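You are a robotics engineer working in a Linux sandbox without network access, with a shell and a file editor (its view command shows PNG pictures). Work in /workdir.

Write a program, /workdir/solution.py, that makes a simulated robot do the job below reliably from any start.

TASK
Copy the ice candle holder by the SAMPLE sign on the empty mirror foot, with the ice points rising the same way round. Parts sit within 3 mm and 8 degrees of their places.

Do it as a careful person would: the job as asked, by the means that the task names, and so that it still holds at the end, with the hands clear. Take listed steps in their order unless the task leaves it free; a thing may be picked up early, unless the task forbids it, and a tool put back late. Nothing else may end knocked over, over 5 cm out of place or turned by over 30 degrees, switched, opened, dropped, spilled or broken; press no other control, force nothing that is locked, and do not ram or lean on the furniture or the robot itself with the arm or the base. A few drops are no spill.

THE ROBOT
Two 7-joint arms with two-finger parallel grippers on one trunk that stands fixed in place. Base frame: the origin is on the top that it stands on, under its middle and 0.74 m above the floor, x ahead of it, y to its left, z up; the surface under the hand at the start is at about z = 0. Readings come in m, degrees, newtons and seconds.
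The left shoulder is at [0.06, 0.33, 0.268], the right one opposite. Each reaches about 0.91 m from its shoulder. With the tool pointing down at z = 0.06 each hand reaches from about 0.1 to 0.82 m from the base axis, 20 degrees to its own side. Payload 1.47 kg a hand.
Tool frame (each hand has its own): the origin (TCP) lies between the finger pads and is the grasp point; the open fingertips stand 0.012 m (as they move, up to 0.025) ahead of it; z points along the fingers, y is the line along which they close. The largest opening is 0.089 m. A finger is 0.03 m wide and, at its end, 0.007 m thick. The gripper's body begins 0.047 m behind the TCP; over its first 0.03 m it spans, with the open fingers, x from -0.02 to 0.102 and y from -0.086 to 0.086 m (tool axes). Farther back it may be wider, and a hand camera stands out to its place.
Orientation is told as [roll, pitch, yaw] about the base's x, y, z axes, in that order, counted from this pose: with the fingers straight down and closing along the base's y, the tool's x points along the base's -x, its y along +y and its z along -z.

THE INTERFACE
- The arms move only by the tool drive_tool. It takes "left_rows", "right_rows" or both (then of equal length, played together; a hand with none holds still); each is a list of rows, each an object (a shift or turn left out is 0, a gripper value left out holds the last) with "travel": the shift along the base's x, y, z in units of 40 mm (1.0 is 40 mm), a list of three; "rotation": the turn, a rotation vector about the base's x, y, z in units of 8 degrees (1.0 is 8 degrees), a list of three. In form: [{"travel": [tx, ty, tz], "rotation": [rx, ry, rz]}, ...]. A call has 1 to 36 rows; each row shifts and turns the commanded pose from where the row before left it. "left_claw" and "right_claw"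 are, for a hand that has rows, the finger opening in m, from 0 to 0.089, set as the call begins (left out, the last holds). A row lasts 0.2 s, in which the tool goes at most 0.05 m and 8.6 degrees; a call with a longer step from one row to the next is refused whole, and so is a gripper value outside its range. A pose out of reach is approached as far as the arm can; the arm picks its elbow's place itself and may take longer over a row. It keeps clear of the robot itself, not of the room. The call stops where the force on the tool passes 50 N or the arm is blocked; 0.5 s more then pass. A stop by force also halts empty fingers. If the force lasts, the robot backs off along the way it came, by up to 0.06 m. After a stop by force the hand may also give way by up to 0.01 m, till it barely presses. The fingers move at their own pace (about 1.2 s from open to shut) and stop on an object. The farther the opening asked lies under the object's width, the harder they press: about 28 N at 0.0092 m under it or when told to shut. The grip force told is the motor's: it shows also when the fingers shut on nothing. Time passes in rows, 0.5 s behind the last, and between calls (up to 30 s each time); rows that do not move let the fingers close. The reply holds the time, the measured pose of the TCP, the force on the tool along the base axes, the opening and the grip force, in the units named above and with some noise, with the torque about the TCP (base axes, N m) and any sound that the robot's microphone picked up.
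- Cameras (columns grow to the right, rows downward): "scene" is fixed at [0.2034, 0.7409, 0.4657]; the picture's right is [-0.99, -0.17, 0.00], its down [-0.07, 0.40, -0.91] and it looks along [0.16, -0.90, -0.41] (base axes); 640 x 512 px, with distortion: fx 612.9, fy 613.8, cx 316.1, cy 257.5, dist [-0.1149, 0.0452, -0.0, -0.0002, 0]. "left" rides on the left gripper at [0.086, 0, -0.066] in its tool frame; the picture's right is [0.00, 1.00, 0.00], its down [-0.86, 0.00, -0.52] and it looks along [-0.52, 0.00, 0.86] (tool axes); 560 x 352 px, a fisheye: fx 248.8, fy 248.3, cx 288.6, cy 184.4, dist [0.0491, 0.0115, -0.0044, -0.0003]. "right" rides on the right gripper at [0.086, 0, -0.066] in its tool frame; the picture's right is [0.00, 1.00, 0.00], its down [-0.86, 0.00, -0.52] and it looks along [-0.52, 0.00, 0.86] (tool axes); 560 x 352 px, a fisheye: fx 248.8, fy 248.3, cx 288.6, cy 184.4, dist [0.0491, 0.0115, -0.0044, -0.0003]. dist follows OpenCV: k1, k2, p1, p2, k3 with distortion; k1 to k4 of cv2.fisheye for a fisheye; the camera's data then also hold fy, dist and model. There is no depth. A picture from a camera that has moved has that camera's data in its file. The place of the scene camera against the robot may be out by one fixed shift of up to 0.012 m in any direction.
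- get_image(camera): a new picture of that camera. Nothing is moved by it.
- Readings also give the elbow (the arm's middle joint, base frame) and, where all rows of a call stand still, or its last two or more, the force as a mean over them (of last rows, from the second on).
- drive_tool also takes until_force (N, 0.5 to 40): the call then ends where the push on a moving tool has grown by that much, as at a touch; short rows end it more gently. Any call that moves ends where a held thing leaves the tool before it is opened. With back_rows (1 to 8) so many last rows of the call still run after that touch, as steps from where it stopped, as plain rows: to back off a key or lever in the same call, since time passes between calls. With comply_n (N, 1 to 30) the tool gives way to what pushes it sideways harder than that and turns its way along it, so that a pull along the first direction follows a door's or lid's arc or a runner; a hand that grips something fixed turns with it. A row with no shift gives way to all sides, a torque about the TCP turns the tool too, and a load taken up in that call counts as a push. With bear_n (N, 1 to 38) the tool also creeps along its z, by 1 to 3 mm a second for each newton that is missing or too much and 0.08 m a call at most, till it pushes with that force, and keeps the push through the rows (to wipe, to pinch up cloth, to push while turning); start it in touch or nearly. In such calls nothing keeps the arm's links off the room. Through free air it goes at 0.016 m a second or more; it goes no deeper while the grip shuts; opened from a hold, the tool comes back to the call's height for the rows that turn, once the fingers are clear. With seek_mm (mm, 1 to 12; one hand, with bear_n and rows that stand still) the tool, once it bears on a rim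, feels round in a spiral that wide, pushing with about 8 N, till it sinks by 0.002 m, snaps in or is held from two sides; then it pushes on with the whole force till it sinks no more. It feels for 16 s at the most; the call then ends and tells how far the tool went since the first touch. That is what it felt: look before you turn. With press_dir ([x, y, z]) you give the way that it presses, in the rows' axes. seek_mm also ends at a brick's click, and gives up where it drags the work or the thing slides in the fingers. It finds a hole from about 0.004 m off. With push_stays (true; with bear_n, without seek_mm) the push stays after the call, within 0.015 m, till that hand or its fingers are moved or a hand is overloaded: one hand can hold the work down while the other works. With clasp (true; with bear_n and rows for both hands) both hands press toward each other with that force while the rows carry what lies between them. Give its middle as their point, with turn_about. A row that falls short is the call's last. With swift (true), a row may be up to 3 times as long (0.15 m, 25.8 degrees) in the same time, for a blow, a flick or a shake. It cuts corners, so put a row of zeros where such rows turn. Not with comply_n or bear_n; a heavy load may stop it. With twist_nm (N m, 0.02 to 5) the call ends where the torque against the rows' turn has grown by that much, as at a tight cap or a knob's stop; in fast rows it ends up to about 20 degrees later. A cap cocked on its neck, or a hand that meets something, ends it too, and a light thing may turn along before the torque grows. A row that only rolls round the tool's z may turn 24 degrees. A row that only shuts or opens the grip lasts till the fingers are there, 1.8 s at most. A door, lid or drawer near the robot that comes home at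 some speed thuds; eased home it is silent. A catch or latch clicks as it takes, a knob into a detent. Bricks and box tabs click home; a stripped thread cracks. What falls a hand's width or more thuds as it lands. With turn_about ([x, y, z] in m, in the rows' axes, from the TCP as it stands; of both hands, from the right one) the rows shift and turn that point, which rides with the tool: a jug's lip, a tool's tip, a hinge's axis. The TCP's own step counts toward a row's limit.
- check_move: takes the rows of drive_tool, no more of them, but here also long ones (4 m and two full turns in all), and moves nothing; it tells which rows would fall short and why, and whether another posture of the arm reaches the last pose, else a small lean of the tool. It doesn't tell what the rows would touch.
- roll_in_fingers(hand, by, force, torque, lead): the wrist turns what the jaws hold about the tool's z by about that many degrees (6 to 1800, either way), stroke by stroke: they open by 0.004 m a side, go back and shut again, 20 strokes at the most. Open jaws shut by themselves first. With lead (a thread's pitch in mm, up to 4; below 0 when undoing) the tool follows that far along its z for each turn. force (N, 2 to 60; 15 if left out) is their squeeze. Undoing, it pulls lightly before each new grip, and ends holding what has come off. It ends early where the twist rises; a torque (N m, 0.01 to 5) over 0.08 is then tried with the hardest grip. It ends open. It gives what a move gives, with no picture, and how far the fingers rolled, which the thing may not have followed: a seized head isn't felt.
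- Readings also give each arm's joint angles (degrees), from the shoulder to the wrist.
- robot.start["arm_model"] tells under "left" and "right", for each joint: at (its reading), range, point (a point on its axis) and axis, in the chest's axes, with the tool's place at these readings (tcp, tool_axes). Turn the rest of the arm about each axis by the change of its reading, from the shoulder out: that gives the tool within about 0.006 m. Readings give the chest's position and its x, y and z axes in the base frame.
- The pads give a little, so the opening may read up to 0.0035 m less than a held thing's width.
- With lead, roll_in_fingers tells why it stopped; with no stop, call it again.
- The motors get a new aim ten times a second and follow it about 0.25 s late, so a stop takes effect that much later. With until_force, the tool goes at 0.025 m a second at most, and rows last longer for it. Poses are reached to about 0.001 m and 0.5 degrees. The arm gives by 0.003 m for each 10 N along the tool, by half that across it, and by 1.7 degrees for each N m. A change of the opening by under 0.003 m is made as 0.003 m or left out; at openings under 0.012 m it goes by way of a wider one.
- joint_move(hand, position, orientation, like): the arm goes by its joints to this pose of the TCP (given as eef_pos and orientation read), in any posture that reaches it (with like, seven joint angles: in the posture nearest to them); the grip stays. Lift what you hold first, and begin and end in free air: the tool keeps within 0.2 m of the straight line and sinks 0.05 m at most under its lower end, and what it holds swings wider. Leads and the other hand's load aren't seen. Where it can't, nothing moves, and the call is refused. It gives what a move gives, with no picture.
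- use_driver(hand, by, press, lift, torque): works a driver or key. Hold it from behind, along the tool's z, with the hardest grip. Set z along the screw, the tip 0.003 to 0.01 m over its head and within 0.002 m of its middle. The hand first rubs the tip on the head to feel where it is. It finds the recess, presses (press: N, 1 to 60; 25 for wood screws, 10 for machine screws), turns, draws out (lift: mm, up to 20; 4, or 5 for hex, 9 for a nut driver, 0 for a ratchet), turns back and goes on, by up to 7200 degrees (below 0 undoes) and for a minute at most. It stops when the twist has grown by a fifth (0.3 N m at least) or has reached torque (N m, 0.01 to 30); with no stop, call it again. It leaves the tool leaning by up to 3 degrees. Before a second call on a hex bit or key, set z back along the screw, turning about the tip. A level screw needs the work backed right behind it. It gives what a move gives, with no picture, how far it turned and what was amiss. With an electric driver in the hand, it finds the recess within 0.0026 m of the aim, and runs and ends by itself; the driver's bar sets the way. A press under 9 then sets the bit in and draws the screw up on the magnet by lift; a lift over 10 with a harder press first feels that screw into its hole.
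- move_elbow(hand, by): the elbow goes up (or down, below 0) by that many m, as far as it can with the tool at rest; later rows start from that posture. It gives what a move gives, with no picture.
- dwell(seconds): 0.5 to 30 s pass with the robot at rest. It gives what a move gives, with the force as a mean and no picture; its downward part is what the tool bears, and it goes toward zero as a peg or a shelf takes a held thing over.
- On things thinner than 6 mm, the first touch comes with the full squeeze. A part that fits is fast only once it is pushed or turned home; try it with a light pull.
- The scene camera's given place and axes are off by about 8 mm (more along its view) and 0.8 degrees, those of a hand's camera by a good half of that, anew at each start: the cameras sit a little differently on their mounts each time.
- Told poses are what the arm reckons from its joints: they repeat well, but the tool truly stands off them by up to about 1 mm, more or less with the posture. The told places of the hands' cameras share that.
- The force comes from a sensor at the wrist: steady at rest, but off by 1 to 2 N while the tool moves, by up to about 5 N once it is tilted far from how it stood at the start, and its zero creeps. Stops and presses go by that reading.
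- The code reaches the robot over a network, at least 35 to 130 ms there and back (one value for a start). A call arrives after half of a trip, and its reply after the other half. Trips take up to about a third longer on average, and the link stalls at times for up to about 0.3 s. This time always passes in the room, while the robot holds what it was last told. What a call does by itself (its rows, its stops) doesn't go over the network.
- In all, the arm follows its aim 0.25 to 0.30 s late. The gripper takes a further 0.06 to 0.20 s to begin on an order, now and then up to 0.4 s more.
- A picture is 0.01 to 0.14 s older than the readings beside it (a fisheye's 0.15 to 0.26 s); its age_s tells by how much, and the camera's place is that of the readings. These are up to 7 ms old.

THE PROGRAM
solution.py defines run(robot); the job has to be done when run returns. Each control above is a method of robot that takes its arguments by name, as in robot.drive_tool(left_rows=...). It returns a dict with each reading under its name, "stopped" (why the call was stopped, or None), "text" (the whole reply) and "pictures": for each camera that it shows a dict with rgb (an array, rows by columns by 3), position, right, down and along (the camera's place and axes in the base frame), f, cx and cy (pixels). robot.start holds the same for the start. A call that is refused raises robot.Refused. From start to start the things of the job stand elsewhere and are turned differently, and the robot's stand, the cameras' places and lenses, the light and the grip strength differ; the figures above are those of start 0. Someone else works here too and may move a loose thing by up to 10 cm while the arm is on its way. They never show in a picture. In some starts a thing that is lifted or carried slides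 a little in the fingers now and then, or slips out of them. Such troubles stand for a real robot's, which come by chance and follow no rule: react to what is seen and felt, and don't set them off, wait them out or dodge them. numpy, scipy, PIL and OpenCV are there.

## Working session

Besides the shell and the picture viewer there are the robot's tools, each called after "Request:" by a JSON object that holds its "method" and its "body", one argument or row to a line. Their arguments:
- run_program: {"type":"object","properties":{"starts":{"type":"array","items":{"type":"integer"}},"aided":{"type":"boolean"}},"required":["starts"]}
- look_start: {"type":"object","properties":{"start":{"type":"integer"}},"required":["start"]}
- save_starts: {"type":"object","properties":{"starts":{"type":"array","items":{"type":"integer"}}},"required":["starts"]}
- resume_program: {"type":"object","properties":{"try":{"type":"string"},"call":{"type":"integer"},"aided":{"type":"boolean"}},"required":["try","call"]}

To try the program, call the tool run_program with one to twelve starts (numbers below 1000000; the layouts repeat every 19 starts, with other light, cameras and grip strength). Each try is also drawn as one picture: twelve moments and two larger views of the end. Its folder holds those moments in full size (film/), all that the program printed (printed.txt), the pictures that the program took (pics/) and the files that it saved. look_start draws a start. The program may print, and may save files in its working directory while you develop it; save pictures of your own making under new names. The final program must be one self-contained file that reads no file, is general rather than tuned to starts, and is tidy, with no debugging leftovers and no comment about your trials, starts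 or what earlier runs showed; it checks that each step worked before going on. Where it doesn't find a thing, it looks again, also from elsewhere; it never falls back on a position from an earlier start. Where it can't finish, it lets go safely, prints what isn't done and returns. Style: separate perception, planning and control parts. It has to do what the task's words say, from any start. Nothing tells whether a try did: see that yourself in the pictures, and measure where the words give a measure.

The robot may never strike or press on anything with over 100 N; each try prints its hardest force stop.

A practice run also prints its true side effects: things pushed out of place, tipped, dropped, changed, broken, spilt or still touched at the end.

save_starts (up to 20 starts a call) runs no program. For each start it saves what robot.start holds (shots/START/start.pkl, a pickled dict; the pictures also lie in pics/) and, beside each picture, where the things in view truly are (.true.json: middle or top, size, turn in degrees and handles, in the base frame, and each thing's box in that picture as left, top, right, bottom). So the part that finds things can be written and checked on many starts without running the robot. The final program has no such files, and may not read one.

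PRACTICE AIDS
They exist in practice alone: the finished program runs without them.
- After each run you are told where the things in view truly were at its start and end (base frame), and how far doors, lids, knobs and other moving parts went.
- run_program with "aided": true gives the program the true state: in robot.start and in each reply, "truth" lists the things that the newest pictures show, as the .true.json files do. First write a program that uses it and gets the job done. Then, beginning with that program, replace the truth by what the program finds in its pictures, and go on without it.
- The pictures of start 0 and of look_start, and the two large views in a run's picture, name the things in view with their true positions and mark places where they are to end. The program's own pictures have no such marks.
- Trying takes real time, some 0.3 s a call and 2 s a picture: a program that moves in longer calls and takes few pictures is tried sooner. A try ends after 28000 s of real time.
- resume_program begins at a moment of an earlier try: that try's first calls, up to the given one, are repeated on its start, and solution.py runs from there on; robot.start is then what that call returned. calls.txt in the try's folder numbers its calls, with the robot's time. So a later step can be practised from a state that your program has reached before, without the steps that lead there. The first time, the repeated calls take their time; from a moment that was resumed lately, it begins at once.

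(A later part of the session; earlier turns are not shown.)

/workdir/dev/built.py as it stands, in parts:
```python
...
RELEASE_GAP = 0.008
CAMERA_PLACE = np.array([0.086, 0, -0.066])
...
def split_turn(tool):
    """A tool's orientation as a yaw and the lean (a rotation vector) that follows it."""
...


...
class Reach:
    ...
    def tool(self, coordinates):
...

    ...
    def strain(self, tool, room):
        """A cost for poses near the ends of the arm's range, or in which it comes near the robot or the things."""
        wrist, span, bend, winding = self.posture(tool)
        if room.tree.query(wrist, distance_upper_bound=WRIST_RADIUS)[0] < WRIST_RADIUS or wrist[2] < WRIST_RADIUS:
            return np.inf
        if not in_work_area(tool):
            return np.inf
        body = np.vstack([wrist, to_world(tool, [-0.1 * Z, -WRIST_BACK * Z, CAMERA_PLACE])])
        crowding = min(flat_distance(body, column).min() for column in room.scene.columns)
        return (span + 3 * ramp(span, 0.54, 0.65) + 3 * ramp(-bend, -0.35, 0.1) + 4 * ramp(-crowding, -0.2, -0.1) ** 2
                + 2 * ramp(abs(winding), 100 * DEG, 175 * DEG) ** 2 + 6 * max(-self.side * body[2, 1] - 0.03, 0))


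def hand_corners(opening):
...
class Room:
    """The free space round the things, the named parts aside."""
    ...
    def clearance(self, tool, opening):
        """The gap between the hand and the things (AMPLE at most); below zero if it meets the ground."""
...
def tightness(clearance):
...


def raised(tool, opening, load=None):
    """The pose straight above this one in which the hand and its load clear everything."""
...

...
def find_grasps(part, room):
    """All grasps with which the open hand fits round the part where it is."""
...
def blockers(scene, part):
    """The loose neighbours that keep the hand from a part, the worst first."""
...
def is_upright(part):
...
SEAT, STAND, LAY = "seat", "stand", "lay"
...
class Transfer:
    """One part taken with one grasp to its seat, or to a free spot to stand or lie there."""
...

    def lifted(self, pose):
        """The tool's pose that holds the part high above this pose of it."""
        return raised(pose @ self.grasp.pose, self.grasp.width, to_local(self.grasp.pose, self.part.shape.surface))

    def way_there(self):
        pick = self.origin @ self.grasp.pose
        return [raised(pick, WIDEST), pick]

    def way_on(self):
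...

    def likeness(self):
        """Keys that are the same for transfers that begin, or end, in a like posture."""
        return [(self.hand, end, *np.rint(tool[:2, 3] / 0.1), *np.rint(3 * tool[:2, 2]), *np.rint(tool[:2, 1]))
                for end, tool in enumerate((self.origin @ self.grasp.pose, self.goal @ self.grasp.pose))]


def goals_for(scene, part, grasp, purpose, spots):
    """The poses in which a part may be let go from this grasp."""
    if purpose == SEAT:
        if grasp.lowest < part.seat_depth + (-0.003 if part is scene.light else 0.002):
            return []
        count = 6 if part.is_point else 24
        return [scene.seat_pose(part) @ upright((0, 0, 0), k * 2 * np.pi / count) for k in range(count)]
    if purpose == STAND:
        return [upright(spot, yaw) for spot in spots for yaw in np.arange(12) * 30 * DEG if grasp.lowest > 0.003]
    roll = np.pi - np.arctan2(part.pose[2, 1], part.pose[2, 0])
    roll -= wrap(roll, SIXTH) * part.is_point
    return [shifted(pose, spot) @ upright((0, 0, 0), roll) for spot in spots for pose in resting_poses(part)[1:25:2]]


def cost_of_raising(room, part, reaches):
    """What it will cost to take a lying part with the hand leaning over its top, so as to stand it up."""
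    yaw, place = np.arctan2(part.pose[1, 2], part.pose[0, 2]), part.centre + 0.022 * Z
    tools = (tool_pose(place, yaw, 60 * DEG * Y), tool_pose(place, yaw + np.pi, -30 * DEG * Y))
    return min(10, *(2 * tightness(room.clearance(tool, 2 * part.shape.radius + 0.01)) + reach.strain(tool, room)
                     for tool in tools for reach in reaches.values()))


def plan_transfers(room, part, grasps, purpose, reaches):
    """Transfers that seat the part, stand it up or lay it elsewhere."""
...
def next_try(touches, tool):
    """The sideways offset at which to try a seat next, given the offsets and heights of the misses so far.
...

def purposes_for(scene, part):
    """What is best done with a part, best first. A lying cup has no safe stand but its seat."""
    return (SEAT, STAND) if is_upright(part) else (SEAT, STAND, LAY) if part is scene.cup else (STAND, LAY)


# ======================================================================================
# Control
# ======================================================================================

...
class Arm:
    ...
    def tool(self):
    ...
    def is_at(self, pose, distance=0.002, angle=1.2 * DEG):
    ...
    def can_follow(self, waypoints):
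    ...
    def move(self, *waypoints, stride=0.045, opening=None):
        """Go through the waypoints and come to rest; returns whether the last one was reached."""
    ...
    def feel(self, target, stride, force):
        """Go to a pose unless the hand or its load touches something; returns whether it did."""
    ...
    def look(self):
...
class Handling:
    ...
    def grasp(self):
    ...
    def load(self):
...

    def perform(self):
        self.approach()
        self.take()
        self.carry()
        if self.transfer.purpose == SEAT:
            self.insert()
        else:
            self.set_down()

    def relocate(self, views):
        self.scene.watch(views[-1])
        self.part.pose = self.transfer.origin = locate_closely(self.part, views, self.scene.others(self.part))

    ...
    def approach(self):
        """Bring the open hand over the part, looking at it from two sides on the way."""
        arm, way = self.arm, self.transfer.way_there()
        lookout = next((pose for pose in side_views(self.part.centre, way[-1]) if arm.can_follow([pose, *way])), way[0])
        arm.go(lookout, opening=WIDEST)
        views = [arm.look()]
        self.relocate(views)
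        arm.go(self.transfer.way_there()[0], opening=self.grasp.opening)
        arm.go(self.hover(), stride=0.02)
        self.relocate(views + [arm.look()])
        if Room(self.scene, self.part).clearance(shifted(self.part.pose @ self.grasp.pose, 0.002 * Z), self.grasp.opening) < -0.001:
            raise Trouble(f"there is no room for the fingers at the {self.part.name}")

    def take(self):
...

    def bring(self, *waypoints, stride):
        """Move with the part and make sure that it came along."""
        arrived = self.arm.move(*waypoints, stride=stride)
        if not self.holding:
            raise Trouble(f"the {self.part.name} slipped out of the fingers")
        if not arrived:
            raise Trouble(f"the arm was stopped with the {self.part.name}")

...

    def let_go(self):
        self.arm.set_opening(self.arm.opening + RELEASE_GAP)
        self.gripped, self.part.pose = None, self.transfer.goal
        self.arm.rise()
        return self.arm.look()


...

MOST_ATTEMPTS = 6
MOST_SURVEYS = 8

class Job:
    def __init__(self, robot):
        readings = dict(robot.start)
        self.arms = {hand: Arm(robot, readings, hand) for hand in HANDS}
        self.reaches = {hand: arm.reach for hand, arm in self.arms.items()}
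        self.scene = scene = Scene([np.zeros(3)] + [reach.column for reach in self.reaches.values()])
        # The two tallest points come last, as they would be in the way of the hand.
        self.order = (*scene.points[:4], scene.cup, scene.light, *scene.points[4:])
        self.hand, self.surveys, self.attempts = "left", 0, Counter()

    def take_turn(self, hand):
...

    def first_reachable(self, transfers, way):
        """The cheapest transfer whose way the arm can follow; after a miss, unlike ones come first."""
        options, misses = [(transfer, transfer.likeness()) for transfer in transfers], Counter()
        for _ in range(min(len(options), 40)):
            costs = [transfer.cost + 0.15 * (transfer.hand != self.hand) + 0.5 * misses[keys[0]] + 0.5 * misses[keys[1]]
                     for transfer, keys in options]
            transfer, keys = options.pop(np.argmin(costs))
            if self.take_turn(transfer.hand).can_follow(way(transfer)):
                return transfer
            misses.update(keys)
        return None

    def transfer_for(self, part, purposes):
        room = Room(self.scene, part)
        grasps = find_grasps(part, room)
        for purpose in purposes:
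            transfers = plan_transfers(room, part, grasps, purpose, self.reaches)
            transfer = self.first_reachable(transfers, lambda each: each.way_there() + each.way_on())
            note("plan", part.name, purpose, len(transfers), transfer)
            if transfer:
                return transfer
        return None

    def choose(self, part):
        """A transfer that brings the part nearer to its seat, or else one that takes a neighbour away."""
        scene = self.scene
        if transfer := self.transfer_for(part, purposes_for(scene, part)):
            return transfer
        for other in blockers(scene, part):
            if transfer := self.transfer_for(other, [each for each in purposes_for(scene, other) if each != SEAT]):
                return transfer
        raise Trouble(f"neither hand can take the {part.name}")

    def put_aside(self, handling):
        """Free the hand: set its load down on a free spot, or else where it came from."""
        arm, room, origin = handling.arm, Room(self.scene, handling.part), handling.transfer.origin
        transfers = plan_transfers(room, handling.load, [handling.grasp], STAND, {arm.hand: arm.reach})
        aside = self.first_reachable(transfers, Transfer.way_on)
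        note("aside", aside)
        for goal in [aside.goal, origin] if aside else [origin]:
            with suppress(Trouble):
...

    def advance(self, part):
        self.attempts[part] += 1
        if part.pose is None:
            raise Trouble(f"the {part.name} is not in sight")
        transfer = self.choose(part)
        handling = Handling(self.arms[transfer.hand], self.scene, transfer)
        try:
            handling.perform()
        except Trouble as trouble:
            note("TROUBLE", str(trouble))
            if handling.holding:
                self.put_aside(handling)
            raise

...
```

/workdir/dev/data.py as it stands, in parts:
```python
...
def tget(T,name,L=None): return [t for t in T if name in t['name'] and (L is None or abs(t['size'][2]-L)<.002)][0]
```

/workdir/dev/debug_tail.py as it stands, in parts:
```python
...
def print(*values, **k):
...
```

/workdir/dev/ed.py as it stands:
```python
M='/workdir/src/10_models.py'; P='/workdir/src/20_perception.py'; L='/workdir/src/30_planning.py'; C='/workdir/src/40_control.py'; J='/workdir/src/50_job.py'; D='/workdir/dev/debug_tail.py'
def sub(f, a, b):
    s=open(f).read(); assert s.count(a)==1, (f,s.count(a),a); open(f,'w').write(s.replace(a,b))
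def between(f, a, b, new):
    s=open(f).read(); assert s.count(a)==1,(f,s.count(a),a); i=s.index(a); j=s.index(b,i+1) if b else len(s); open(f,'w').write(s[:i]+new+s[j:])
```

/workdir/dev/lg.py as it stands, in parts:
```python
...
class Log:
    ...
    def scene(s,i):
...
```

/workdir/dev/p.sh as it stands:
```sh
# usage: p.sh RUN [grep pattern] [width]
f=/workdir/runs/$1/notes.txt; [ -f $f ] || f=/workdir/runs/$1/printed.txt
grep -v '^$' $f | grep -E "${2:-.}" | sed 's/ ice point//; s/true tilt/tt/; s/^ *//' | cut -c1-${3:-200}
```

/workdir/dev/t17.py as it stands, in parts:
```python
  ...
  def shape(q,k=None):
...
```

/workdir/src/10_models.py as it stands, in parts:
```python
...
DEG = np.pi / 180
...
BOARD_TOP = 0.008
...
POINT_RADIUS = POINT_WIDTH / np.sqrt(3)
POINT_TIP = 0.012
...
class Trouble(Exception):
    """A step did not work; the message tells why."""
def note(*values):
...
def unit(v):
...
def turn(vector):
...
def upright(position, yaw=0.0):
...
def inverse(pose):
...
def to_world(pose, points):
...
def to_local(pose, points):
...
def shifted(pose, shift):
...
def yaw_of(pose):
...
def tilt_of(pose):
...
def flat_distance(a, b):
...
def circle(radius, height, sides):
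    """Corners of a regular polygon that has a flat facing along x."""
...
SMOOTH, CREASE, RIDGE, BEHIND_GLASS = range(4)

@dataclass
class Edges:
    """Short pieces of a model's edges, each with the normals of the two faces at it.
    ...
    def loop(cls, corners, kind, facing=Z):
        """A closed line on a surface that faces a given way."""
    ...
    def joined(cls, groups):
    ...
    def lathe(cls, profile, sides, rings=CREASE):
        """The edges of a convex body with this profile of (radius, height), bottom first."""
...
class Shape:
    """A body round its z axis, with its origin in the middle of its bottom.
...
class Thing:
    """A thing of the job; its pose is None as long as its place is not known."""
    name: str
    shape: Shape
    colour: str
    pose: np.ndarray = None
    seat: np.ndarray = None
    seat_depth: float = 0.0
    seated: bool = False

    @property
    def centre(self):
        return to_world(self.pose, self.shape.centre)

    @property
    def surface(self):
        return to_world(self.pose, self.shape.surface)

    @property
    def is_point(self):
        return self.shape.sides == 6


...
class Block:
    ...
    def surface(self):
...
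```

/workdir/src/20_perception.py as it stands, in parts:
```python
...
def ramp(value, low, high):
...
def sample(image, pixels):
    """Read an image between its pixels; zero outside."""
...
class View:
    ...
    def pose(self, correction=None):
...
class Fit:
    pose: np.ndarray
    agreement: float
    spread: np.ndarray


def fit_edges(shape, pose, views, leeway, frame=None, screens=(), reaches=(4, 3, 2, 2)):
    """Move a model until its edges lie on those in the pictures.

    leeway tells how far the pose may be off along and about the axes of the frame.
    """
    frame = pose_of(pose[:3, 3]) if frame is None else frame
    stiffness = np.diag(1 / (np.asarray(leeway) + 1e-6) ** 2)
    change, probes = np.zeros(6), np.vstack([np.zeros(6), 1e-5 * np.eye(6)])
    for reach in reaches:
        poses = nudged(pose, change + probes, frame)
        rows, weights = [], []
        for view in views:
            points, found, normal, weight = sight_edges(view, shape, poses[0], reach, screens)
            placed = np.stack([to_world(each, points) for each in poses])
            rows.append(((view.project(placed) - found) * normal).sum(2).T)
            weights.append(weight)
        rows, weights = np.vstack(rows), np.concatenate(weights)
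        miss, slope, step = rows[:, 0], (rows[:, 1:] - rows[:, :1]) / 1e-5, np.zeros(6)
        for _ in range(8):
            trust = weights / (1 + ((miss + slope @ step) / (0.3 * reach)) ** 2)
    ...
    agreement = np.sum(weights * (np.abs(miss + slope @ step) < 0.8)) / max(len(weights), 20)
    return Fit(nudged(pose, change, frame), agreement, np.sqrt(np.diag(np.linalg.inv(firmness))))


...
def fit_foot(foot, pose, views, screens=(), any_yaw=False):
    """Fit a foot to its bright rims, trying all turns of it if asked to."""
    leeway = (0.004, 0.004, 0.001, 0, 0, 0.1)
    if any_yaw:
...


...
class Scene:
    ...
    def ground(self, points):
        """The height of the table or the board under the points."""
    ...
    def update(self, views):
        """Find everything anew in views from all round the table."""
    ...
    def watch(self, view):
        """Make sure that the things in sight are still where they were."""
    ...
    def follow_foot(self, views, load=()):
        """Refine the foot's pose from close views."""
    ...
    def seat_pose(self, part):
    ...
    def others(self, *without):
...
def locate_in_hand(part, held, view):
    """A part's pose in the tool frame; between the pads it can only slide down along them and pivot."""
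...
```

```bash
cd /workdir && for r in $(ls runs | grep -E '^(007|008|009)'); do sh dev/p.sh $r " plan .*(stand|lay)" 190 | sed "s/^/${r#00?_start} /" | grep -v None; done; cat dev/t8.py dev/t22.py dev/t13.py; cat dev/lib.py
```

```text
0 169 v28 plan 78 mm teal stand 412 left stand cost 6.44 open 0.041 len 0.023 pick [174.6 128.4 31.4] yaw 15 lean [3.8 -19.1] place [512.0 305.2 38.5] yaw 90 lean [0.00 70.0]
1 110 v18 plan 54 mm teal stand 708 left stand cost 3.54 open 0.041 len 0.019 pick [297.2 312.6 31.6] yaw -81 lean [-2.2 -29.8] place [500.0 256.6 42.5] yaw 90 lean [0.00 60.0]
2 264 v55 plan 42 mm clear stand 22 right stand cost 3.88 open 0.041 len 0.018 pick [464.0 -155.7 41.3] yaw 150 lean [-7.1 -33.3] place [536.0 -166.9 29.5] yaw -90 lean [-0.00 60.0]
2 389 v84 plan 42 mm clear stand 2150 right stand cost 1.19 open 0.041 len 0.021 pick [433.8 -132.1 41.0] yaw 157 lean [7.0 24.6] place [464.5 -172.9 43.4] yaw 120 lean [0.00 -20.0]
2 460 v99 plan candle cup stand 100 left stand cost 7.78 open 0.050 len 0.014 pick [182.4 63.4 35.8] yaw 174 lean [0.00 -20.2] place [336.4 171.4 77.0] yaw -149 lean [-0.00 50.0]
2 547 v114 plan candle cup stand 160 left stand cost 7.77 open 0.050 len 0.014 pick [183.0 64.7 35.9] yaw 176 lean [-0.00 -21.3] place [335.5 170.6 77.0] yaw -148 lean [-0.00 50.0]
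4 550 v112 plan 102 mm teal stand 8100 right stand cost 0.72 open 0.038 len 0.022 pick [299.0 -112.5 105.0] yaw -117 lean [0.00 0.00] place [248.0 -40.0 101.0] yaw -120 lean [0.00 0.00]
4 579 v117 plan 90 mm clear stand 7860 right stand cost 0.78 open 0.038 len 0.022 pick [299.7 -233.6 93.0] yaw -124 lean [0.00 0.00] place [392.0 -232.0 89.0] yaw -120 lean [0.00 0.00]
4 670 v136 plan 102 mm teal stand 7896 left stand cost 0.82 open 0.038 len 0.022 pick [247.5 -38.1 101.0] yaw 58 lean [0.00 0.00] place [248.0 32.0 101.0] yaw 60 lean [0.00 0.00]
5 69 v13 plan 42 mm clear stand 70 left stand cost 5.21 open 0.041 len 0.018 pick [168.9 151.0 30.9] yaw 14 lean [-0.73 -26.6] place [389.2 276.0 37.5] yaw 60 lean [-0.00 60.0]
5 251 v42 plan 66 mm clear lay 996 left lay cost 4.24 open 0.041 len 0.018 pick [223.1 -242.4 33.6] yaw 84 lean [-3.0 1.4] place [252.7 -76.7 41.6] yaw 60 lean [0.00 10.0]
5 321 v57 plan 66 mm clear lay 1164 left lay cost 3.60 open 0.041 len 0.022 pick [227.5 -240.5 35.4] yaw 90 lean [-0.77 -5.9] place [260.0 -78.0 41.5] yaw 90 lean [0.00 -0.00]
5 458 v86 plan 66 mm clear lay 1422 left lay cost 4.73 open 0.041 len 0.018 pick [226.7 -241.6 31.8] yaw 92 lean [-9.9 2.7] place [252.7 -76.7 39.0] yaw 60 lean [0.00 10.0]
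5 647 v121 plan 66 mm clear stand 96 left stand cost 16.39 open 0.041 len 0.011 pick [226.8 -240.7 36.1] yaw 93 lean [-8.6 -26.4] place [247.5 -42.3 53.5] yaw 120 lean [0.00 70.0]
5 721 v136 plan 66 mm clear lay 880 left lay cost 7.30 open 0.041 len 0.028 pick [204.5 -227.3 30.6] yaw -131 lean [4.3 7.4] place [251.0 -64.0 37.3] yaw 180 lean [0.00 -0.00]
7 323 v65 plan 66 mm clear stand 180 left stand cost 12.07 open 0.041 len 0.011 pick [223.3 -207.0 41.7] yaw 71 lean [8.5 -30.0] place [404.2 -186.9 57.5] yaw 60 lean [-0.00 60.0]
7 571 v113 plan 90 mm clear stand 7824 right stand cost 0.76 open 0.038 len 0.022 pick [298.4 -223.8 93.0] yaw 116 lean [0.00 0.00] place [392.0 -220.0 89.0] yaw 120 lean [0.00 0.00]
7 598 v118 plan 102 mm teal stand 7866 right stand cost 0.71 open 0.038 len 0.022 pick [298.9 -102.3 105.0] yaw -117 lean [0.00 0.00] place [248.0 -40.0 101.0] yaw -120 lean [0.00 0.00]
7 629 v123 plan 102 mm teal stand 7920 right stand cost 0.89 open 0.038 len 0.022 pick [248.0 -40.0 101.0] yaw -120 lean [0.00 0.00] place [248.0 44.0 101.0] yaw -120 lean [0.00 0.00]
10 1024 v158 plan 102 mm teal stand 1258 right stand cost 2.99 open 0.041 len 0.016 pick [358.2 -193.2 39.5] yaw 140 lean [2.1 39.6] place [392.0 -252.9 66.0] yaw 90 lean [-0.00 -50.0]
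11 695 v66 plan 90 mm clear lay 1710 right lay cost 1.64 open 0.041 len 0.022 pick [481.1 -27.4 37.5] yaw 121 lean [-0.85 -9.8] place [500.0 -33.7 36.4] yaw -90 lean [-0.00 -10.0]
11 728 v71 plan 90 mm clear stand 1812 right stand cost 2.96 open 0.041 len 0.017 pick [500.0 -105.5 38.8] yaw -90 lean [-0.00 30.0] place [428.0 -252.8 82.5] yaw 90 lean [-0.00 -60.0]
12 67 v13 plan 42 mm clear lay 2378 left lay cost 1.55 open 0.041 len 0.028 pick [178.6 101.0 27.2] yaw -174 lean [0.08 1.4] place [375.5 204.2 34.1] yaw 60 lean [-0.00 -0.00]
12 101 v18 plan 42 mm clear stand 158 left stand cost 3.92 open 0.041 len 0.015 pick [386.3 222.9 35.7] yaw 60 lean [-0.00 60.0] place [332.0 229.7 41.6] yaw -90 lean [0.00 -30.0]
12 187 v28 plan 54 mm teal stand 454 left stand cost 5.07 open 0.041 len 0.017 pick [146.0 177.1 29.8] yaw -178 lean [0.24 51.5] place [380.0 231.5 49.1] yaw -90 lean [0.00 -40.0]
12 262 v43 plan 54 mm teal stand 310 left stand cost 4.97 open 0.041 len 0.015 pick [151.2 177.0 29.7] yaw -178 lean [-1.2 51.5] place [380.0 232.0 44.1] yaw -90 lean [0.00 -40.0]
12 337 v58 plan 54 mm teal stand 406 left stand cost 4.96 open 0.041 len 0.015 pick [146.3 177.1 29.9] yaw -178 lean [-1.1 50.8] place [380.0 231.7 49.1] yaw -90 lean [-0.00 -40.0]
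12 415 v73 plan 54 mm teal stand 314 left stand cost 5.16 open 0.041 len 0.015 pick [146.2 177.8 29.9] yaw -177 lean [0.79 49.9] place [380.0 232.1 49.1] yaw -90 lean [-0.00 -40.0]
12 492 v88 plan 54 mm teal stand 406 left stand cost 4.87 open 0.041 len 0.015 pick [146.5 176.9 30.1] yaw -178 lean [-1.4 50.2] place [380.0 231.7 49.1] yaw -90 lean [0.00 -40.0]
12 569 v103 plan 54 mm teal stand 420 left stand cost 4.99 open 0.041 len 0.015 pick [151.3 177.0 30.2] yaw -178 lean [-0.96 51.5] place [380.0 231.8 44.1] yaw -90 lean [-0.00 -40.0]
12 647 v118 plan 90 mm clear stand 7968 right stand cost 0.77 open 0.038 len 0.022 pick [317.9 -314.3 93.2] yaw -118 lean [0.00 0.00] place [404.0 -304.0 89.0] yaw -120 lean [0.00 0.00]
12 678 v123 plan 66 mm clear lay 3500 right lay cost 2.59 open 0.041 len 0.022 pick [213.2 -306.9 31.0] yaw -173 lean [0.91 -20.0] place [500.0 -153.5 38.0] yaw 90 lean [-0.00 -20.0]
12 717 v128 plan 66 mm clear stand 372 left stand cost 4.38 open 0.041 len 0.015 pick [500.0 -104.0 38.6] yaw 90 lean [0.00 40.0] place [380.0 232.6 61.0] yaw -90 lean [0.00 -50.0]
14 102 v18 plan 54 mm teal lay 3076 left lay cost 2.40 open 0.041 len 0.022 pick [168.9 225.6 30.5] yaw 172 lean [-1.1 -19.4] place [380.7 273.3 38.0] yaw 60 lean [-0.00 -20.0]
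14 138 v23 plan 54 mm teal stand 498 left stand cost 3.52 open 0.041 len 0.019 pick [383.7 278.5 38.8] yaw -120 lean [0.00 -30.0] place [488.0 292.8 42.5] yaw 90 lean [0.00 60.0]
15 173 v28 plan 78 mm teal stand 1232 left stand cost 5.32 open 0.041 len 0.015 pick [154.8 117.7 28.0] yaw 168 lean [2.2 61.5] place [269.4 48.2 66.6] yaw -120 lean [-0.00 -30.0]
15 248 v42 plan 78 mm teal stand 1076 left stand cost 5.32 open 0.041 len 0.011 pick [150.4 119.0 31.8] yaw 166 lean [-3.4 40.3] place [416.0 307.5 71.0] yaw -90 lean [0.00 -50.0]
15 332 v57 plan 78 mm teal stand 1228 left stand cost 5.25 open 0.041 len 0.015 pick [152.5 117.3 31.2] yaw -13 lean [0.90 -31.4] place [271.4 51.8 67.5] yaw 60 lean [0.00 60.0]
from lib import *
np.set_printoptions(suppress=True,linewidth=200,precision=1)
reaches={h:Reach([0.06,0.33*SIDE[h],0.268],SIDE[h]) for h in HANDS}
d=lambda p: f"{p[:3,3]*1000} yaw {split_turn(p)[0]/DEG:.0f} lean {split_turn(p)[1][:2]/DEG}"
for s in sys.argv[1:]:
    views,old=pickle.load(open(f'/tmp/sv{s}.pkl','rb'))
    sc=Scene(COLS); t=time.time(); sc.update(views); print('== start',s,time.time()-t)
    for v in views:
        try: sc.watch(v)
        except Trouble as e: print('watch',e)
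    for p in (*sc.points[:4],sc.cup,sc.light,*sc.points[4:]):
        for _ in range(3):
            t=time.time(); room=Room(sc,p); gr=find_grasps(p,room)
            for pu in purposes_for(sc,p):
                T=plan_transfers(room,p,gr,pu,reaches)
                if T: break
            if not T: print(p.name,'NONE'); break
            b=min(T,key=lambda t:t.cost); print(p.name[:9],pu,len(gr),len(T),'%.1fs'%(time.time()-t),b.hand,'%.2f'%b.cost,'%.3f'%b.grasp.opening,d(b.origin@b.grasp.pose),'->',d(b.goal@b.grasp.pose))
            p.pose=b.goal; p.seated=pu==SEAT
            if p.seated: break
from lib import *
import re,glob
reaches={h:Reach([0.06,0.33*SIDE[h],0.268],SIDE[h]) for h in HANDS}
R=[]
for f in sorted(glob.glob('/workdir/runs/00[789]*/printed.txt')+glob.glob('/workdir/runs/*/notes.txt')):
    T=open(f).read().split('\n')
    for k,l in enumerate(T):
        m=re.search(r'(left|right) (\w+) cost ([\d.]+).*pick \[(.*?)\] yaw (\S+) lean \[(.*?)\] place \[(.*?)\] yaw (\S+) lean \[(.*?)\]',l)
        if not m or ' plan ' not in l: continue
        bad=next((x for x in T[k+1:] if 'TROUBLE' in x or ' plan ' in x),'')
        for j in (4,7):
            t=tool_pose(np.fromstring(m[j],sep=' ')/1000,float(m[j+1])*DEG,np.r_[np.fromstring(m[j+2],sep=' '),0]*DEG)
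            w,span,bend,wind=reaches[m[1]].posture(t); up=reaches[m[1]].posture(raised(t,.089))
            R.append((min(span,up[1]),span,flat_distance(w,reaches[m[1]].column),bend,wind/DEG,f[14:26],m[2],j,'stopped' in bad))
for r in sorted(R)[:24]: print('%.3f span %.3f flat %.3f bend %.2f wind %.0f %s %s %d %s'%r)
from sv import *
def two(job):
    views,sc,T=load(*job); sc.update(views); s=str(job)
    for p in sc.parts:
        m,seen=settle_guess(p,sc.seat_pose(p),views)
        vs=nearest_views(views,seen.centre,7); fit=fit_edges(p.shape, sc.seat_pose(p), vs, (0.001, 0.001, 0.002, 0.02, 0.02, 0.03), None, sc.others(p))
        s+=f'\n  {p.name[:9]} seated {p.seated} merit {m:.2f} off {(seen.pose-sc.seat_pose(p))[:3,3]*1000} agree {fit.agreement:.2f} outline {outline_scores(p,fit.pose[None],vs)[0]:.2f} off {(fit.pose-sc.seat_pose(p))[:3,3]*1000}'
    return s
with Pool(2) as p:
    for r in p.imap(two,[('008_start3',107),('008_start4',136),('007_start0',57),('008_start6',90)]): print(r)
import glob,sys,types
src=''.join(open(f).read() for f in sorted(glob.glob('/workdir/src/[0-9]*.py')))
if open('/workdir/dev/built.py').read()!=src: open('/workdir/dev/built.py','w').write(src)
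from built import *
import pickle,time
from data import *
from mont import mont
def tool_of(r,h): return pose_of(r[h+'_eef_pos'],Rotation.from_euler('xyz',r[h+'_orientation'],degrees=True).as_matrix()@TOOL_DOWN)
COLS=[np.array(c) for c in ((0.06,0.33),(0.06,-0.33),(0,0))]
def draw(view,things,crop=None,scale=4,half=50):
    im=np.clip(view.rgb[...,::-1],0,255).astype(np.uint8)
    if crop is not None:
        c=view.project(np.array(crop)); o=np.round(c-half); size=(int(2*half*scale),)*2
    else: o=np.zeros(2); size=(im.shape[1]*scale,im.shape[0]*scale)
    M=np.array([[scale,0,-o[0]*scale],[0,scale,-o[1]*scale]],float)
    im=cv2.warpAffine(im,M,size,flags=cv2.INTER_CUBIC)
    for k,(shape,pose) in enumerate(things):
        e=shape.edges
        f=np.einsum("nfk,nk->nf", e.normals, unit(to_local(pose, view.eye) - e.middle))
        sh=((f.min(1)<=0)&(f.max(1)>0))|((f.min(1)>0)&(e.kind!=SMOOTH))
        for t in (-.5,.5):
            for q in (view.project(to_world(pose,e.middle[sh]+t*e.half[sh]))-o)*scale: cv2.circle(im,tuple(np.int32(np.round(q*8))),8,[(0,0,255),(0,255,0),(0,255,255)][k%3],-1,cv2.LINE_AA,3)
    return im
def terr(part,T):
    t=tget(T,'ice point',part.shape.length) if part.is_point else tget(T,{'candle cup':'cup','tea light':'tea light','mirror foot':'foot'}[part.name])
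    return t,np.round((part.centre-t['centre'])*1000,1)
```

```bash
cd /workdir/dev && export OMP_NUM_THREADS=1 && cp -r ../src /tmp/src_bak_$(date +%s) && cat > /tmp/e1.py <<'EOF'
from ed import *
between(M,'    top, base = [(POINT_RADIUS','def cup_shape','''    shoulder, base = (POINT_RADIUS, length - POINT_TIP), circle(POINT_RADIUS, 0.0007, 6)
    edges = Edges.joined([Edges.lathe([(POINT_RADIUS, 0.0007), shoulder, (0, length + 0.0013)], 6),
                          Edges.loop(base, BEHIND_GLASS, -unit((base + np.roll(base, -1, 0)) * [1, 1, 0]))])
    return Shape([(POINT_RADIUS, 0), shoulder, (0.0011, length)], 6, edges, (0, length - POINT_TIP))


''')
EOF
PYTHONPATH=. python3 /tmp/e1.py && cat > t23.py <<'EOF'
from lg import *
from multiprocessing import Pool
def one(run):
    L=Log(run); out=[]
    for i,r in enumerate(L.R):
        if not r.get('held') or not r['truth']: continue
        sc=L.scene(i); v=L[i]; p=[p for p in sc.parts if p.name==r['held'][0]][0]; load=replace(p,pose=v.tool@r['held'][1])
        if flat_distance(load.pose[:3,3],sc.seat_pose(p)[:3,3])>0.01: continue
        near=load.pose[2,3]<0.11; t=np.array(tget(r['truth'],'foot')['centre']); row=[near]
        ax=turn(split_turn(v.tool)[0]*Z)
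        for lz in (0,0.0001,0.0005):
            f=fit_edges(sc.foot.shape,upright([*sc.foot.pose[:2,3],BOARD_TOP],yaw_of(sc.foot.pose)),[v],(0.004,0.004,lz,0,0,0.1),None,[*sc.others(),load])
            row+=[*((f.pose[:3,3]-[*t[:2],BOARD_TOP])@ax*1000),f.agreement]
        out.append(row)
    return run,np.array(out)
with Pool(2) as P: R=P.map(one,sys.argv[1:])
for near in (0,1):
    for run,a in R: a=a[a[:,0]==near]; print(run,near,len(a),a[:,1:].mean(0),a[:,[1,2,5,6,9,10]].std(0))
    a=np.vstack([a[a[:,0]==near] for _,a in R]); print('all',a[:,1:].mean(0),a[:,1:].std(0))
EOF
python3 t23.py $(ls ../runs | grep ^009)
```

```text
009_start10 0 10 [0.3  0.05 0.   0.78 0.3  0.05 0.01 0.78 0.28 0.04 0.11 0.78] [0.79 0.71 0.79 0.71 0.79 0.7 ]
009_start11 0 9 [-0.23  0.22  0.    0.77 -0.23  0.22  0.    0.77 -0.25  0.22  0.08  0.77] [0.33 0.43 0.33 0.43 0.34 0.43]
009_start12 0 7 [0.09 0.02 0.   0.78 0.09 0.02 0.01 0.78 0.07 0.02 0.11 0.78] [0.42 0.61 0.42 0.61 0.42 0.61]
009_start13 0 8 [-0.11 -0.35  0.    0.76 -0.12 -0.35  0.01  0.76 -0.14 -0.36  0.11  0.77] [0.54 0.43 0.54 0.43 0.52 0.44]
009_start14 0 8 [-0.33 -0.09  0.    0.79 -0.33 -0.09  0.01  0.79 -0.34 -0.09  0.11  0.8 ] [0.24 0.44 0.24 0.44 0.23 0.45]
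009_start15 0 7 [-1.5  -0.47 -0.    0.74 -1.5  -0.47 -0.    0.74 -1.48 -0.48 -0.07  0.74] [0.98 1.11 0.98 1.11 0.96 1.1 ]
009_start16 0 8 [0.24 0.03 0.   0.82 0.24 0.03 0.01 0.82 0.22 0.03 0.1  0.82] [0.26 0.23 0.26 0.23 0.25 0.23]
009_start17 0 8 [-0.37  0.24  0.    0.76 -0.37  0.24  0.    0.76 -0.38  0.23  0.05  0.76] [0.23 0.13 0.23 0.13 0.23 0.14]
all [-0.21 -0.03  0.    0.77 -0.21 -0.03  0.    0.77 -0.22 -0.04  0.08  0.78] [0.74 0.62 0.   0.11 0.74 0.62 0.01 0.11 0.73 0.62 0.13 0.11]
009_start10 1 12 [ 0.24 -0.07  0.    0.59  0.24 -0.07  0.01  0.59  0.17 -0.1   0.16  0.6 ] [0.69 0.44 0.68 0.42 0.65 0.32]
009_start11 1 11 [-0.28  0.29  0.    0.59 -0.29  0.29  0.01  0.59 -0.35  0.32  0.15  0.61] [0.47 0.6  0.47 0.6  0.52 0.59]
009_start12 1 7 [0.25 0.04 0.   0.62 0.25 0.04 0.01 0.62 0.2  0.04 0.22 0.63] [0.36 0.65 0.36 0.65 0.41 0.66]
009_start13 1 8 [-0.02 -0.22  0.    0.62 -0.03 -0.22  0.02  0.62 -0.11 -0.25  0.24  0.64] [0.39 0.38 0.38 0.38 0.36 0.36]
009_start14 1 9 [-0.28 -0.02  0.    0.58 -0.29 -0.02  0.01  0.58 -0.35 -0.01  0.23  0.59] [0.29 0.35 0.28 0.35 0.25 0.34]
009_start15 1 9 [-1.23 -0.25 -0.    0.63 -1.23 -0.25 -0.    0.63 -1.26 -0.25 -0.03  0.64] [1.21 0.79 1.21 0.79 1.2  0.79]
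009_start16 1 10 [0.21 0.05 0.   0.66 0.21 0.05 0.02 0.66 0.13 0.06 0.31 0.69] [0.4  0.26 0.4  0.26 0.43 0.28]
009_start17 1 8 [-0.2   0.47  0.    0.62 -0.21  0.47  0.01  0.62 -0.27  0.46  0.15  0.64] [0.34 0.15 0.34 0.15 0.36 0.15]
all [-0.16  0.04  0.    0.61 -0.16  0.03  0.01  0.61 -0.23  0.03  0.18  0.63] [0.75 0.54 0.   0.12 0.75 0.54 0.02 0.12 0.74 0.53 0.21 0.12]
```

```bash
cd /workdir/dev && export OMP_NUM_THREADS=1 && cat > /tmp/e2.py <<'EOF'
from ed import *
sub(P,'leeway = (0.004, 0.004, 0.001, 0, 0, 0.1)','leeway = (0.004, 0.004, 0, 0, 0, 0.1)')
sub(P,'''    agreement: float
    spread: np.ndarray
''','''    agreement: float
''')
sub(P,', agreement, np.sqrt(np.diag(np.linalg.inv(firmness))))',', agreement)')
sub(L,'''        return (span + 3 * ramp(span, 0.54, 0.65) + 3 * ramp(-bend, -0.35, 0.1) + 4 * ramp(-crowding, -0.2, -0.1) ** 2
                + 2 * ramp(abs(winding), 100 * DEG, 175 * DEG) ** 2 + 6 * max(-self.side * body[2, 1] - 0.03, 0))
''','''        return (span + 3 * ramp(span, 0.54, 0.65) + 3 * ramp(-bend, -0.35, 0.1) + 4 * ramp(-crowding, -0.2, -0.1) ** 2
                + ramp(abs(winding), 100 * DEG, 175 * DEG) ** 2 * (2 + 4 * ramp(-span, -0.3, -0.18))
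                + 6 * max(-self.side * body[2, 1] - 0.03, 0))
''')
sub(L,'''@dataclass
class Grasp:''','''def showing_poses(room, reach, tool, load):
    """Poses level with this one, best first, in which the camera sees the load before bare ground."""
    rays = unit(load[::5] - CAMERA_PLACE) @ tool[:3, :3].T

    def cost(pose):
        behind = cKDTree(unit(room.cloud[::3] - to_world(pose, CAMERA_PLACE)))
        clutter = np.mean(behind.query(rays, distance_upper_bound=0.07)[0] < 0.07)
        over_sample = flat_distance(pose[:3, 3], room.scene.sample[:3, 3]) < 0.1
        return 3 * clutter + over_sample + 2 * flat_distance(pose[:3, 3], tool[:3, 3]) + 0.5 * reach.strain(pose, room)

    poses = [shifted(tool, (x, y, 0)) for x, y in product(np.arange(-5, 6) * 0.03, repeat=2)]
    costs = np.array([cost(pose) for pose in poses])
    return [poses[i] for i in np.argsort(costs)[:12:3] if np.isfinite(costs[i])]


@dataclass
class Grasp:''')
between(L,'    def lifted(self, pose):','    def way_there','''    @property
    def load(self):
        """Points on the held part, in the tool frame."""
        return to_local(self.grasp.pose, self.part.shape.surface)

    def lifted(self, pose):
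        """The tool's pose that holds the part high above this pose of it."""
        return raised(pose @ self.grasp.pose, self.grasp.width, self.load)

''')
between(L,'    def likeness(self):','def goals_for','''    def likeness(self):
        """Keys that are the same for transfers that begin or end in a like posture, or have the same purpose."""
        ends = [(self.hand, end, *np.rint(tool[:2, 3] / 0.1), *np.rint(3 * tool[:2, 2]), *np.rint(tool[:2, 1]))
                for end, tool in enumerate((self.origin @ self.grasp.pose, self.goal @ self.grasp.pose))]
        return [*ends, self.purpose]


''')
sub(L,'''    return min(10, *(2 * tightness(room.clearance(tool, 2 * part.shape.radius + 0.01)) + reach.strain(tool, room)
                     for tool in tools for reach in reaches.values()))''','''    return 4 + min(10, *(2 * tightness(room.clearance(tool, 2 * part.shape.radius + 0.01)) + reach.strain(tool, room)
                         for tool in tools for reach in reaches.values()))''')
between(L,'def purposes_for',None,'''def purposes_for(scene, part):
    """What may be done with a part, in groups, the best first. A cup is not stood up on its narrow peg."""
    if is_upright(part):
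        return [[SEAT], [STAND]]
    return [[SEAT if part is scene.cup else STAND, LAY]]


''')

between(C,'    def perform(self):','    def relocate','''    def perform(self):
        self.approach()
        self.take()
        if self.transfer.purpose == SEAT:
            self.insert()
        else:
            self.set_down()

    def has_room(self, tool, opening):
        return Room(self.scene, self.part).clearance(tool, opening) > -0.001

''')
sub(C,'if Room(self.scene, self.part).clearance(shifted(self.part.pose @ self.grasp.pose, 0.002 * Z), self.grasp.opening) < -0.001:','if not self.has_room(shifted(self.part.pose @ self.grasp.pose, 0.002 * Z), self.grasp.opening):')
between(C,'    def bring(self, *waypoints, stride):','    def let_go','''    def check_hold(self):
        if not self.holding:
            raise Trouble(f"the {self.part.name} slipped out of the fingers")

    def bring(self, target, stride):
        """Move with the part and make sure that it came along."""
        arrived = self.arm.move(target, stride=stride)
        self.check_hold()
        if not arrived:
            raise Trouble(f"the arm was stopped with the {self.part.name}")

    def over_goal(self, height):
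        return shifted(self.transfer.goal @ self.grasp.pose, height * Z)

    def find_load(self, view):
        self.grasp.pose = inverse(locate_in_hand(self.part, inverse(self.grasp.pose), view))
        view.held = (self.part.name, inverse(self.grasp.pose))

    def find_goal(self):
        """Look where the goal is. Only the cup and the tea light show well enough before the mirror to be found too."""
        view, scene, transfer = self.arm.look(), self.scene, self.transfer
        if not self.part.is_point:
            self.find_load(view)
        if transfer.purpose == SEAT:
            on_foot = inverse(scene.foot.pose) @ transfer.goal
            scene.follow_foot([view], [self.load])
            transfer.goal = scene.foot.pose @ on_foot
        else:
            scene.watch(view)

    def carry(self):
        """Lift the part, see before bare ground how it sits in the fingers, and take it over its goal."""
        arm, transfer = self.arm, self.transfer
        self.bring(transfer.lifted(self.load.pose), 0.015)
        way = transfer.way_on()[1:]
        stages = showing_poses(Room(self.scene, self.part), arm.reach, way[0], transfer.load)
        self.bring(next((pose for pose in stages if arm.can_follow([pose, *way])), way[0]), 0.03)
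        self.find_load(arm.look())
        if not self.has_room(self.over_goal(0.005), self.grasp.width + RELEASE_GAP):
            raise Trouble(f"the {self.part.name} has turned too far in the fingers")
        self.bring(transfer.lifted(transfer.goal), 0.03)

    def come_down(self, height):
        """Bring the part to a height over its goal; returns whether it got there without a touch."""
        self.carry()
        self.find_goal()
        touched = self.arm.feel(self.over_goal(height), 0.005, 5)
        self.check_hold()
        if not touched:
            self.find_goal()
        return not touched

    def lower(self, offset, force, stride=0.001):
        """Lower the part till it touches; returns how far it then is above its goal."""
        self.arm.feel(shifted(self.over_goal(-0.003), offset), stride, force)
        self.check_hold()
        note("down", (self.arm.tool - self.over_goal(0))[:3, 3] @ turn(split_turn(self.arm.aim)[0] * Z) * 1000)
        return (self.arm.tool - self.over_goal(0))[2, 3]

    def feel_in(self, tries):
        """Lower the part into its seat; where it lands on the rim, try a little beside."""
        depth, offset, touches = self.part.seat_depth, np.zeros(3), []
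        for _ in range(tries):
            self.arm.feel(shifted(self.over_goal(depth + 0.004), offset), 0.003, 4)
            height = self.lower(offset, 6) if self.arm.is_at(self.over_goal(depth + 0.004), 0.008) else np.inf
            if 0.003 < height < (depth - 0.001 if self.part.is_point else depth / 2):
                height = self.lower(offset, 8)
            if height < depth / 2:
                return True
            if height > depth + 0.003:
                break
            touches.append((offset, height))
            offset = next_try(touches, self.arm.aim)
            self.bring(shifted(self.arm.aim, max(depth + 0.004 - height, 0.002) * Z), 0.005)
        return False

    def is_home(self):
        if not self.part.is_point:
            self.find_load(self.arm.look())
        error = inverse(self.transfer.goal) @ self.load.pose
        note("home?", error[:3, 3] * 1000, tilt_of(error) / DEG)
        return np.all(np.abs(error[:3, 3]) < (0.005, 0.005, 0.007)) and tilt_of(error) < 8 * DEG

    def insert(self):
        """Seat the part; if it does not go in, begin again from above and search more widely."""
        for tries in (2, 5, 9, 14):
            if self.come_down(self.part.seat_depth + 0.010) and self.feel_in(tries) and self.is_home():
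                break
        else:
            raise Trouble(f"the {self.part.name} does not go into its seat")
        self.part.seated = True
        view = self.let_go()
        self.scene.follow_foot([view])
        self.scene.watch(view)

    def set_down(self):
        if not any(self.come_down(0.008) and self.lower(np.zeros(3), 3) < 0.006 for _ in range(3)):
            raise Trouble(f"the {self.part.name} met something on its way down")
        self.scene.watch(self.let_go())

    def divert(self, goal):
        """Take the part to another goal and lower it there till it rests."""
        self.transfer = replace(self.transfer, origin=self.load.pose, goal=goal, purpose=STAND)
        for pose in self.transfer.way_on()[:2]:
            self.bring(pose, 0.02)
        self.lower(np.zeros(3), 3, stride=0.004)

''')
EOF
PYTHONPATH=. python3 /tmp/e2.py
```

```text
(no output)
```

```bash
cd /workdir/dev && export OMP_NUM_THREADS=1 && cat > /tmp/e3.py <<'EOF'
from ed import *
sub(C,'height = self.lower(offset, 6) if self.arm.is_at(self.over_goal(depth + 0.004), 0.008) else np.inf','height = self.lower(offset, 6)')
between(C,'    def is_home(self):','        error = inverse(self.transfer.goal)','''    def is_home(self):
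        """Whether the part is in its seat; the cup and the tea light could also come down beside it."""
        if self.part.is_point:
            return True
        self.find_load(self.arm.look())
''')
sub(J,'MOST_SURVEYS = 8','MOST_SURVEYS = 12')
sub(J,'MOST_ATTEMPTS = 6','MOST_ATTEMPTS = 8')
sub(J,'self.hand, self.surveys, self.attempts = "left", 0, Counter()','self.hand, self.surveys = "left", 0\n        self.attempts, self.used = Counter(), {part: Counter() for part in scene.parts}')
between(J,'    def first_reachable','    def advance','''    def first_reachable(self, transfers, way):
        """The cheapest transfer whose way the arm can follow; those like one that was tried before cost more."""
        options, misses = [(transfer, transfer.likeness()) for transfer in transfers], Counter()
        for _ in range(min(len(options), 40)):
            costs = [transfer.cost + 0.15 * (transfer.hand != self.hand)
                     + sum(0.5 * misses[key] + self.used[transfer.part][key] for key in keys)
                     for transfer, keys in options]
            transfer, keys = options.pop(np.argmin(costs))
            if self.take_turn(transfer.hand).can_follow(way(transfer)):
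                return transfer
            misses.update(keys)
        return None

    def transfer_for(self, part, barred=None):
        room = Room(self.scene, part)
        grasps = find_grasps(part, room)
        for purposes in purposes_for(self.scene, part):
            transfers = [transfer for purpose in purposes if purpose != barred
                         for transfer in plan_transfers(room, part, grasps, purpose, self.reaches)]
            transfer = self.first_reachable(transfers, lambda each: each.way_there() + each.way_on())
            note("plan", part.name, transfer.purpose if transfer else purposes, len(transfers), transfer)
            if transfer:
                self.used[part].update(transfer.likeness())
                return transfer
        return None

    def choose(self, part):
        """A transfer that brings the part nearer to its seat, or else one that takes a neighbour away."""
        if transfer := self.transfer_for(part):
            return transfer
        for other in blockers(self.scene, part):
            if transfer := self.transfer_for(other, barred=SEAT):
                return transfer
        raise Trouble(f"neither hand can take the {part.name}")

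    def put_aside(self, handling):
        """Free the hand: set its load down on a free spot, or where it came from, or straight below."""
        arm, load, room = handling.arm, handling.load, Room(self.scene, handling.part)
        transfers = plan_transfers(room, load, [handling.grasp], STAND, {arm.hand: arm.reach})
        aside = self.first_reachable(transfers, Transfer.way_on)
        note("aside", aside)
        goals = [handling.transfer.origin, shifted(load.pose, -load.surface[:, 2].min() * Z)]
        for goal in [aside.goal, *goals] if aside else goals:
            with suppress(Trouble):
                handling.divert(goal)
                break
        handling.let_go()

''')
sub(J,'self.attempts, self.used = Counter(), {part: Counter() for part in scene.parts}','self.attempts, self.used = Counter(), Counter()')
sub(J,'self.used[transfer.part][key]','self.used[key]')
sub(J,'self.used[part].update(','self.used.update(')
sub(L,'''        """Keys that are the same for transfers that begin or end in a like posture, or have the same purpose."""''','''        """Keys that transfers of a part share if they begin or end in a like posture, or have the same purpose."""''')
sub(L,'return [*ends, self.purpose]','return [(self.part.name, key) for key in (*ends, self.purpose)]')
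EOF
PYTHONPATH=. python3 /tmp/e3.py && sed -i 's/for pu in purposes_for(sc,p):/for pus in purposes_for(sc,p):/; s/T=plan_transfers(room,p,gr,pu,reaches)/T=[x for pu in pus for x in plan_transfers(room,p,gr,pu,reaches)]/; s/b=min(T,key=lambda t:t.cost); print/b=min(T,key=lambda t:t.cost); pu=b.purpose; t1=time.time(); sp=showing_poses(room,reaches[b.hand],b.way_on()[1],b.load); print("   show",[(q-b.way_on()[1])[:2,3]*1000 for q in sp],"%.1f"%(time.time()-t1)); print/' t8.py && ls /tmp/sv*.pkl && (python3 t8.py 0 2 > /tmp/a.txt & python3 t8.py 5 8; wait; cat /tmp/a.txt)
```

```text
/tmp/sv0.pkl
/tmp/sv1.pkl
/tmp/sv2.pkl
/tmp/sv3.pkl
/tmp/sv4.pkl
/tmp/sv5.pkl
/tmp/sv6.pkl
/tmp/sv7.pkl
/tmp/sv8.pkl
/tmp/sv9.pkl
== start 5 17.162264108657837
   show [array([   0., -120.]), array([ -60., -150.]), array([   0., -150.]), array([  0., -90.])] 0.3
42 mm cle stand 58 1708 4.6s left 5.55 0.041 [168.4 151.4  30.3] yaw 11 lean [  0.1 -19.2] -> [389.8 276.9  38.5] yaw 60 lean [-0. 70.]
   show [array([-90.,   0.]), array([-90., -30.]), array([-150.,   30.]), array([-120.,  120.])] 0.3
42 mm cle seat 68 244 0.7s left 1.95 0.038 [380. 260.  50.] yaw 150 lean [0. 0.] -> [364.4  12.1  60.5] yaw 177 lean [-0.  0.]
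   show [array([-150.,  150.]), array([-150.,  120.]), array([-150.,   90.]), array([-150.,    0.])] 0.3
54 mm tea seat 99 768 0.8s left 2.40 0.038 [249.3 281.7  56.6] yaw 164 lean [ -0. -15.] -> [411.1  26.4  67. ] yaw 117 lean [ -0. -15.]
   show [array([-150.,  -30.]), array([-150.,  -90.]), array([-120., -120.]), array([-120.,  -30.])] 0.3
66 mm cle seat 80 786 0.9s right 2.18 0.038 [ 230.  -192.8   63.6] yaw -103 lean [  0. -15.] -> [456.2   7.8  74. ] yaw 177 lean [ -0. -15.]
   show [array([-120.,  -90.]), array([-90., -90.]), array([-60.,  60.]), array([-120.,  -30.])] 0.3
78 mm tea seat 120 1074 0.7s left 1.26 0.038 [223.4  75.3  77.1] yaw 101 lean [0. 0.] -> [445.2 -39.7  87.5] yaw 117 lean [-0. -0.]
== start 0 15.813777208328247
   show [array([-120.,   60.]), array([-150.,   60.]), array([-90.,  90.]), array([-120., -150.])] 0.3
42 mm cle seat 23 266 0.9s left 2.16 0.038 [267.6 192.8  54. ] yaw 116 lean [-0. -0.] -> [313.   46.8  60.5] yaw 115 lean [-0.  0.]
   show [array([-60., -30.]), array([-90.,  90.]), array([-120.,  -30.]), array([-90., 120.])] 0.2
54 mm tea seat 84 790 0.7s left 2.42 0.038 [234.2 233.1  60.6] yaw 161 lean [ -0. -15.] -> [365.3  66.2  71. ] yaw 175 lean [ -0. -15.]
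   show [array([-150.,   60.]), array([-150.,   90.]), array([-120.,    0.]), array([-150.,  120.])] 0.3
66 mm cle seat 68 656 0.8s right 1.61 0.038 [ 230.7 -142.8   70.1] yaw -138 lean [0. 0.] -> [395.8  39.3  80.5] yaw -125 lean [0. 0.]
   show [array([0., 0.]), array([  0., -30.]), array([-30., -30.]), array([-60., -30.])] 0.3
78 mm tea lay 141 6368 12.4s left 5.70 0.041 [180.9 131.3  30.3] yaw -164 lean [ -0.8 -18.9] -> [384.2 282.6  38.1] yaw 60 lean [ -0. -20.]
   show [array([0., 0.]), array([30., 30.]), array([  0., -60.]), array([30., 60.])] 0.3
78 mm tea stand 186 6094 15.0s left 3.54 0.041 [396.8 304.3  35.7] yaw 60 lean [-0. 60.] -> [335.2 280.7  56.6] yaw 60 lean [  0. -30.]
   show [array([-150.,  120.]), array([-150.,   60.]), array([-150.,    0.]), array([-120.,    0.])] 0.3
78 mm tea seat 120 1038 0.6s left 1.25 0.038 [344. 296.  77.] yaw 90 lean [0. 0.] -> [391.4  -8.5  87.5] yaw 115 lean [-0.  0.]Traceback (most recent call last):
  File "/workdir/dev/t8.py", line 13, in <module>
    t=time.time(); room=Room(sc,p); gr=find_grasps(p,room)
                                       ~~~~~~~~~~~^^^^^^^^
  File "/workdir/dev/built.py", line 1311, in find_grasps
    for pose, width, cost in grips_from_above(part) if is_upright(part) else grips_from_the_side(part, room.scene):
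                                                       ~~~~~~~~~~^^^^^^
  File "/workdir/dev/built.py", line 1340, in is_upright
    return tilt_of(part.pose) < 40 * DEG
           ~~~~~~~^^^^^^^^^^^
  File "/workdir/dev/built.py", line 140, in tilt_of
    return np.arccos(np.clip(pose[2, 2], -1, 1))
                             ~~~~^^^^^^
TypeError: 'NoneType' object is not subscriptable
Traceback (most recent call last):
  File "/workdir/dev/t8.py", line 13, in <module>
    t=time.time(); room=Room(sc,p); gr=find_grasps(p,room)
                                       ~~~~~~~~~~~^^^^^^^^
  File "/workdir/dev/built.py", line 1311, in find_grasps
    for pose, width, cost in grips_from_above(part) if is_upright(part) else grips_from_the_side(part, room.scene):
                                                       ~~~~~~~~~~^^^^^^
  File "/workdir/dev/built.py", line 1340, in is_upright
    return tilt_of(part.pose) < 40 * DEG
           ~~~~~~~^^^^^^^^^^^
  File "/workdir/dev/built.py", line 140, in tilt_of
    return np.arccos(np.clip(pose[2, 2], -1, 1))
                             ~~~~^^^^^^
TypeError: 'NoneType' object is not subscriptable
```

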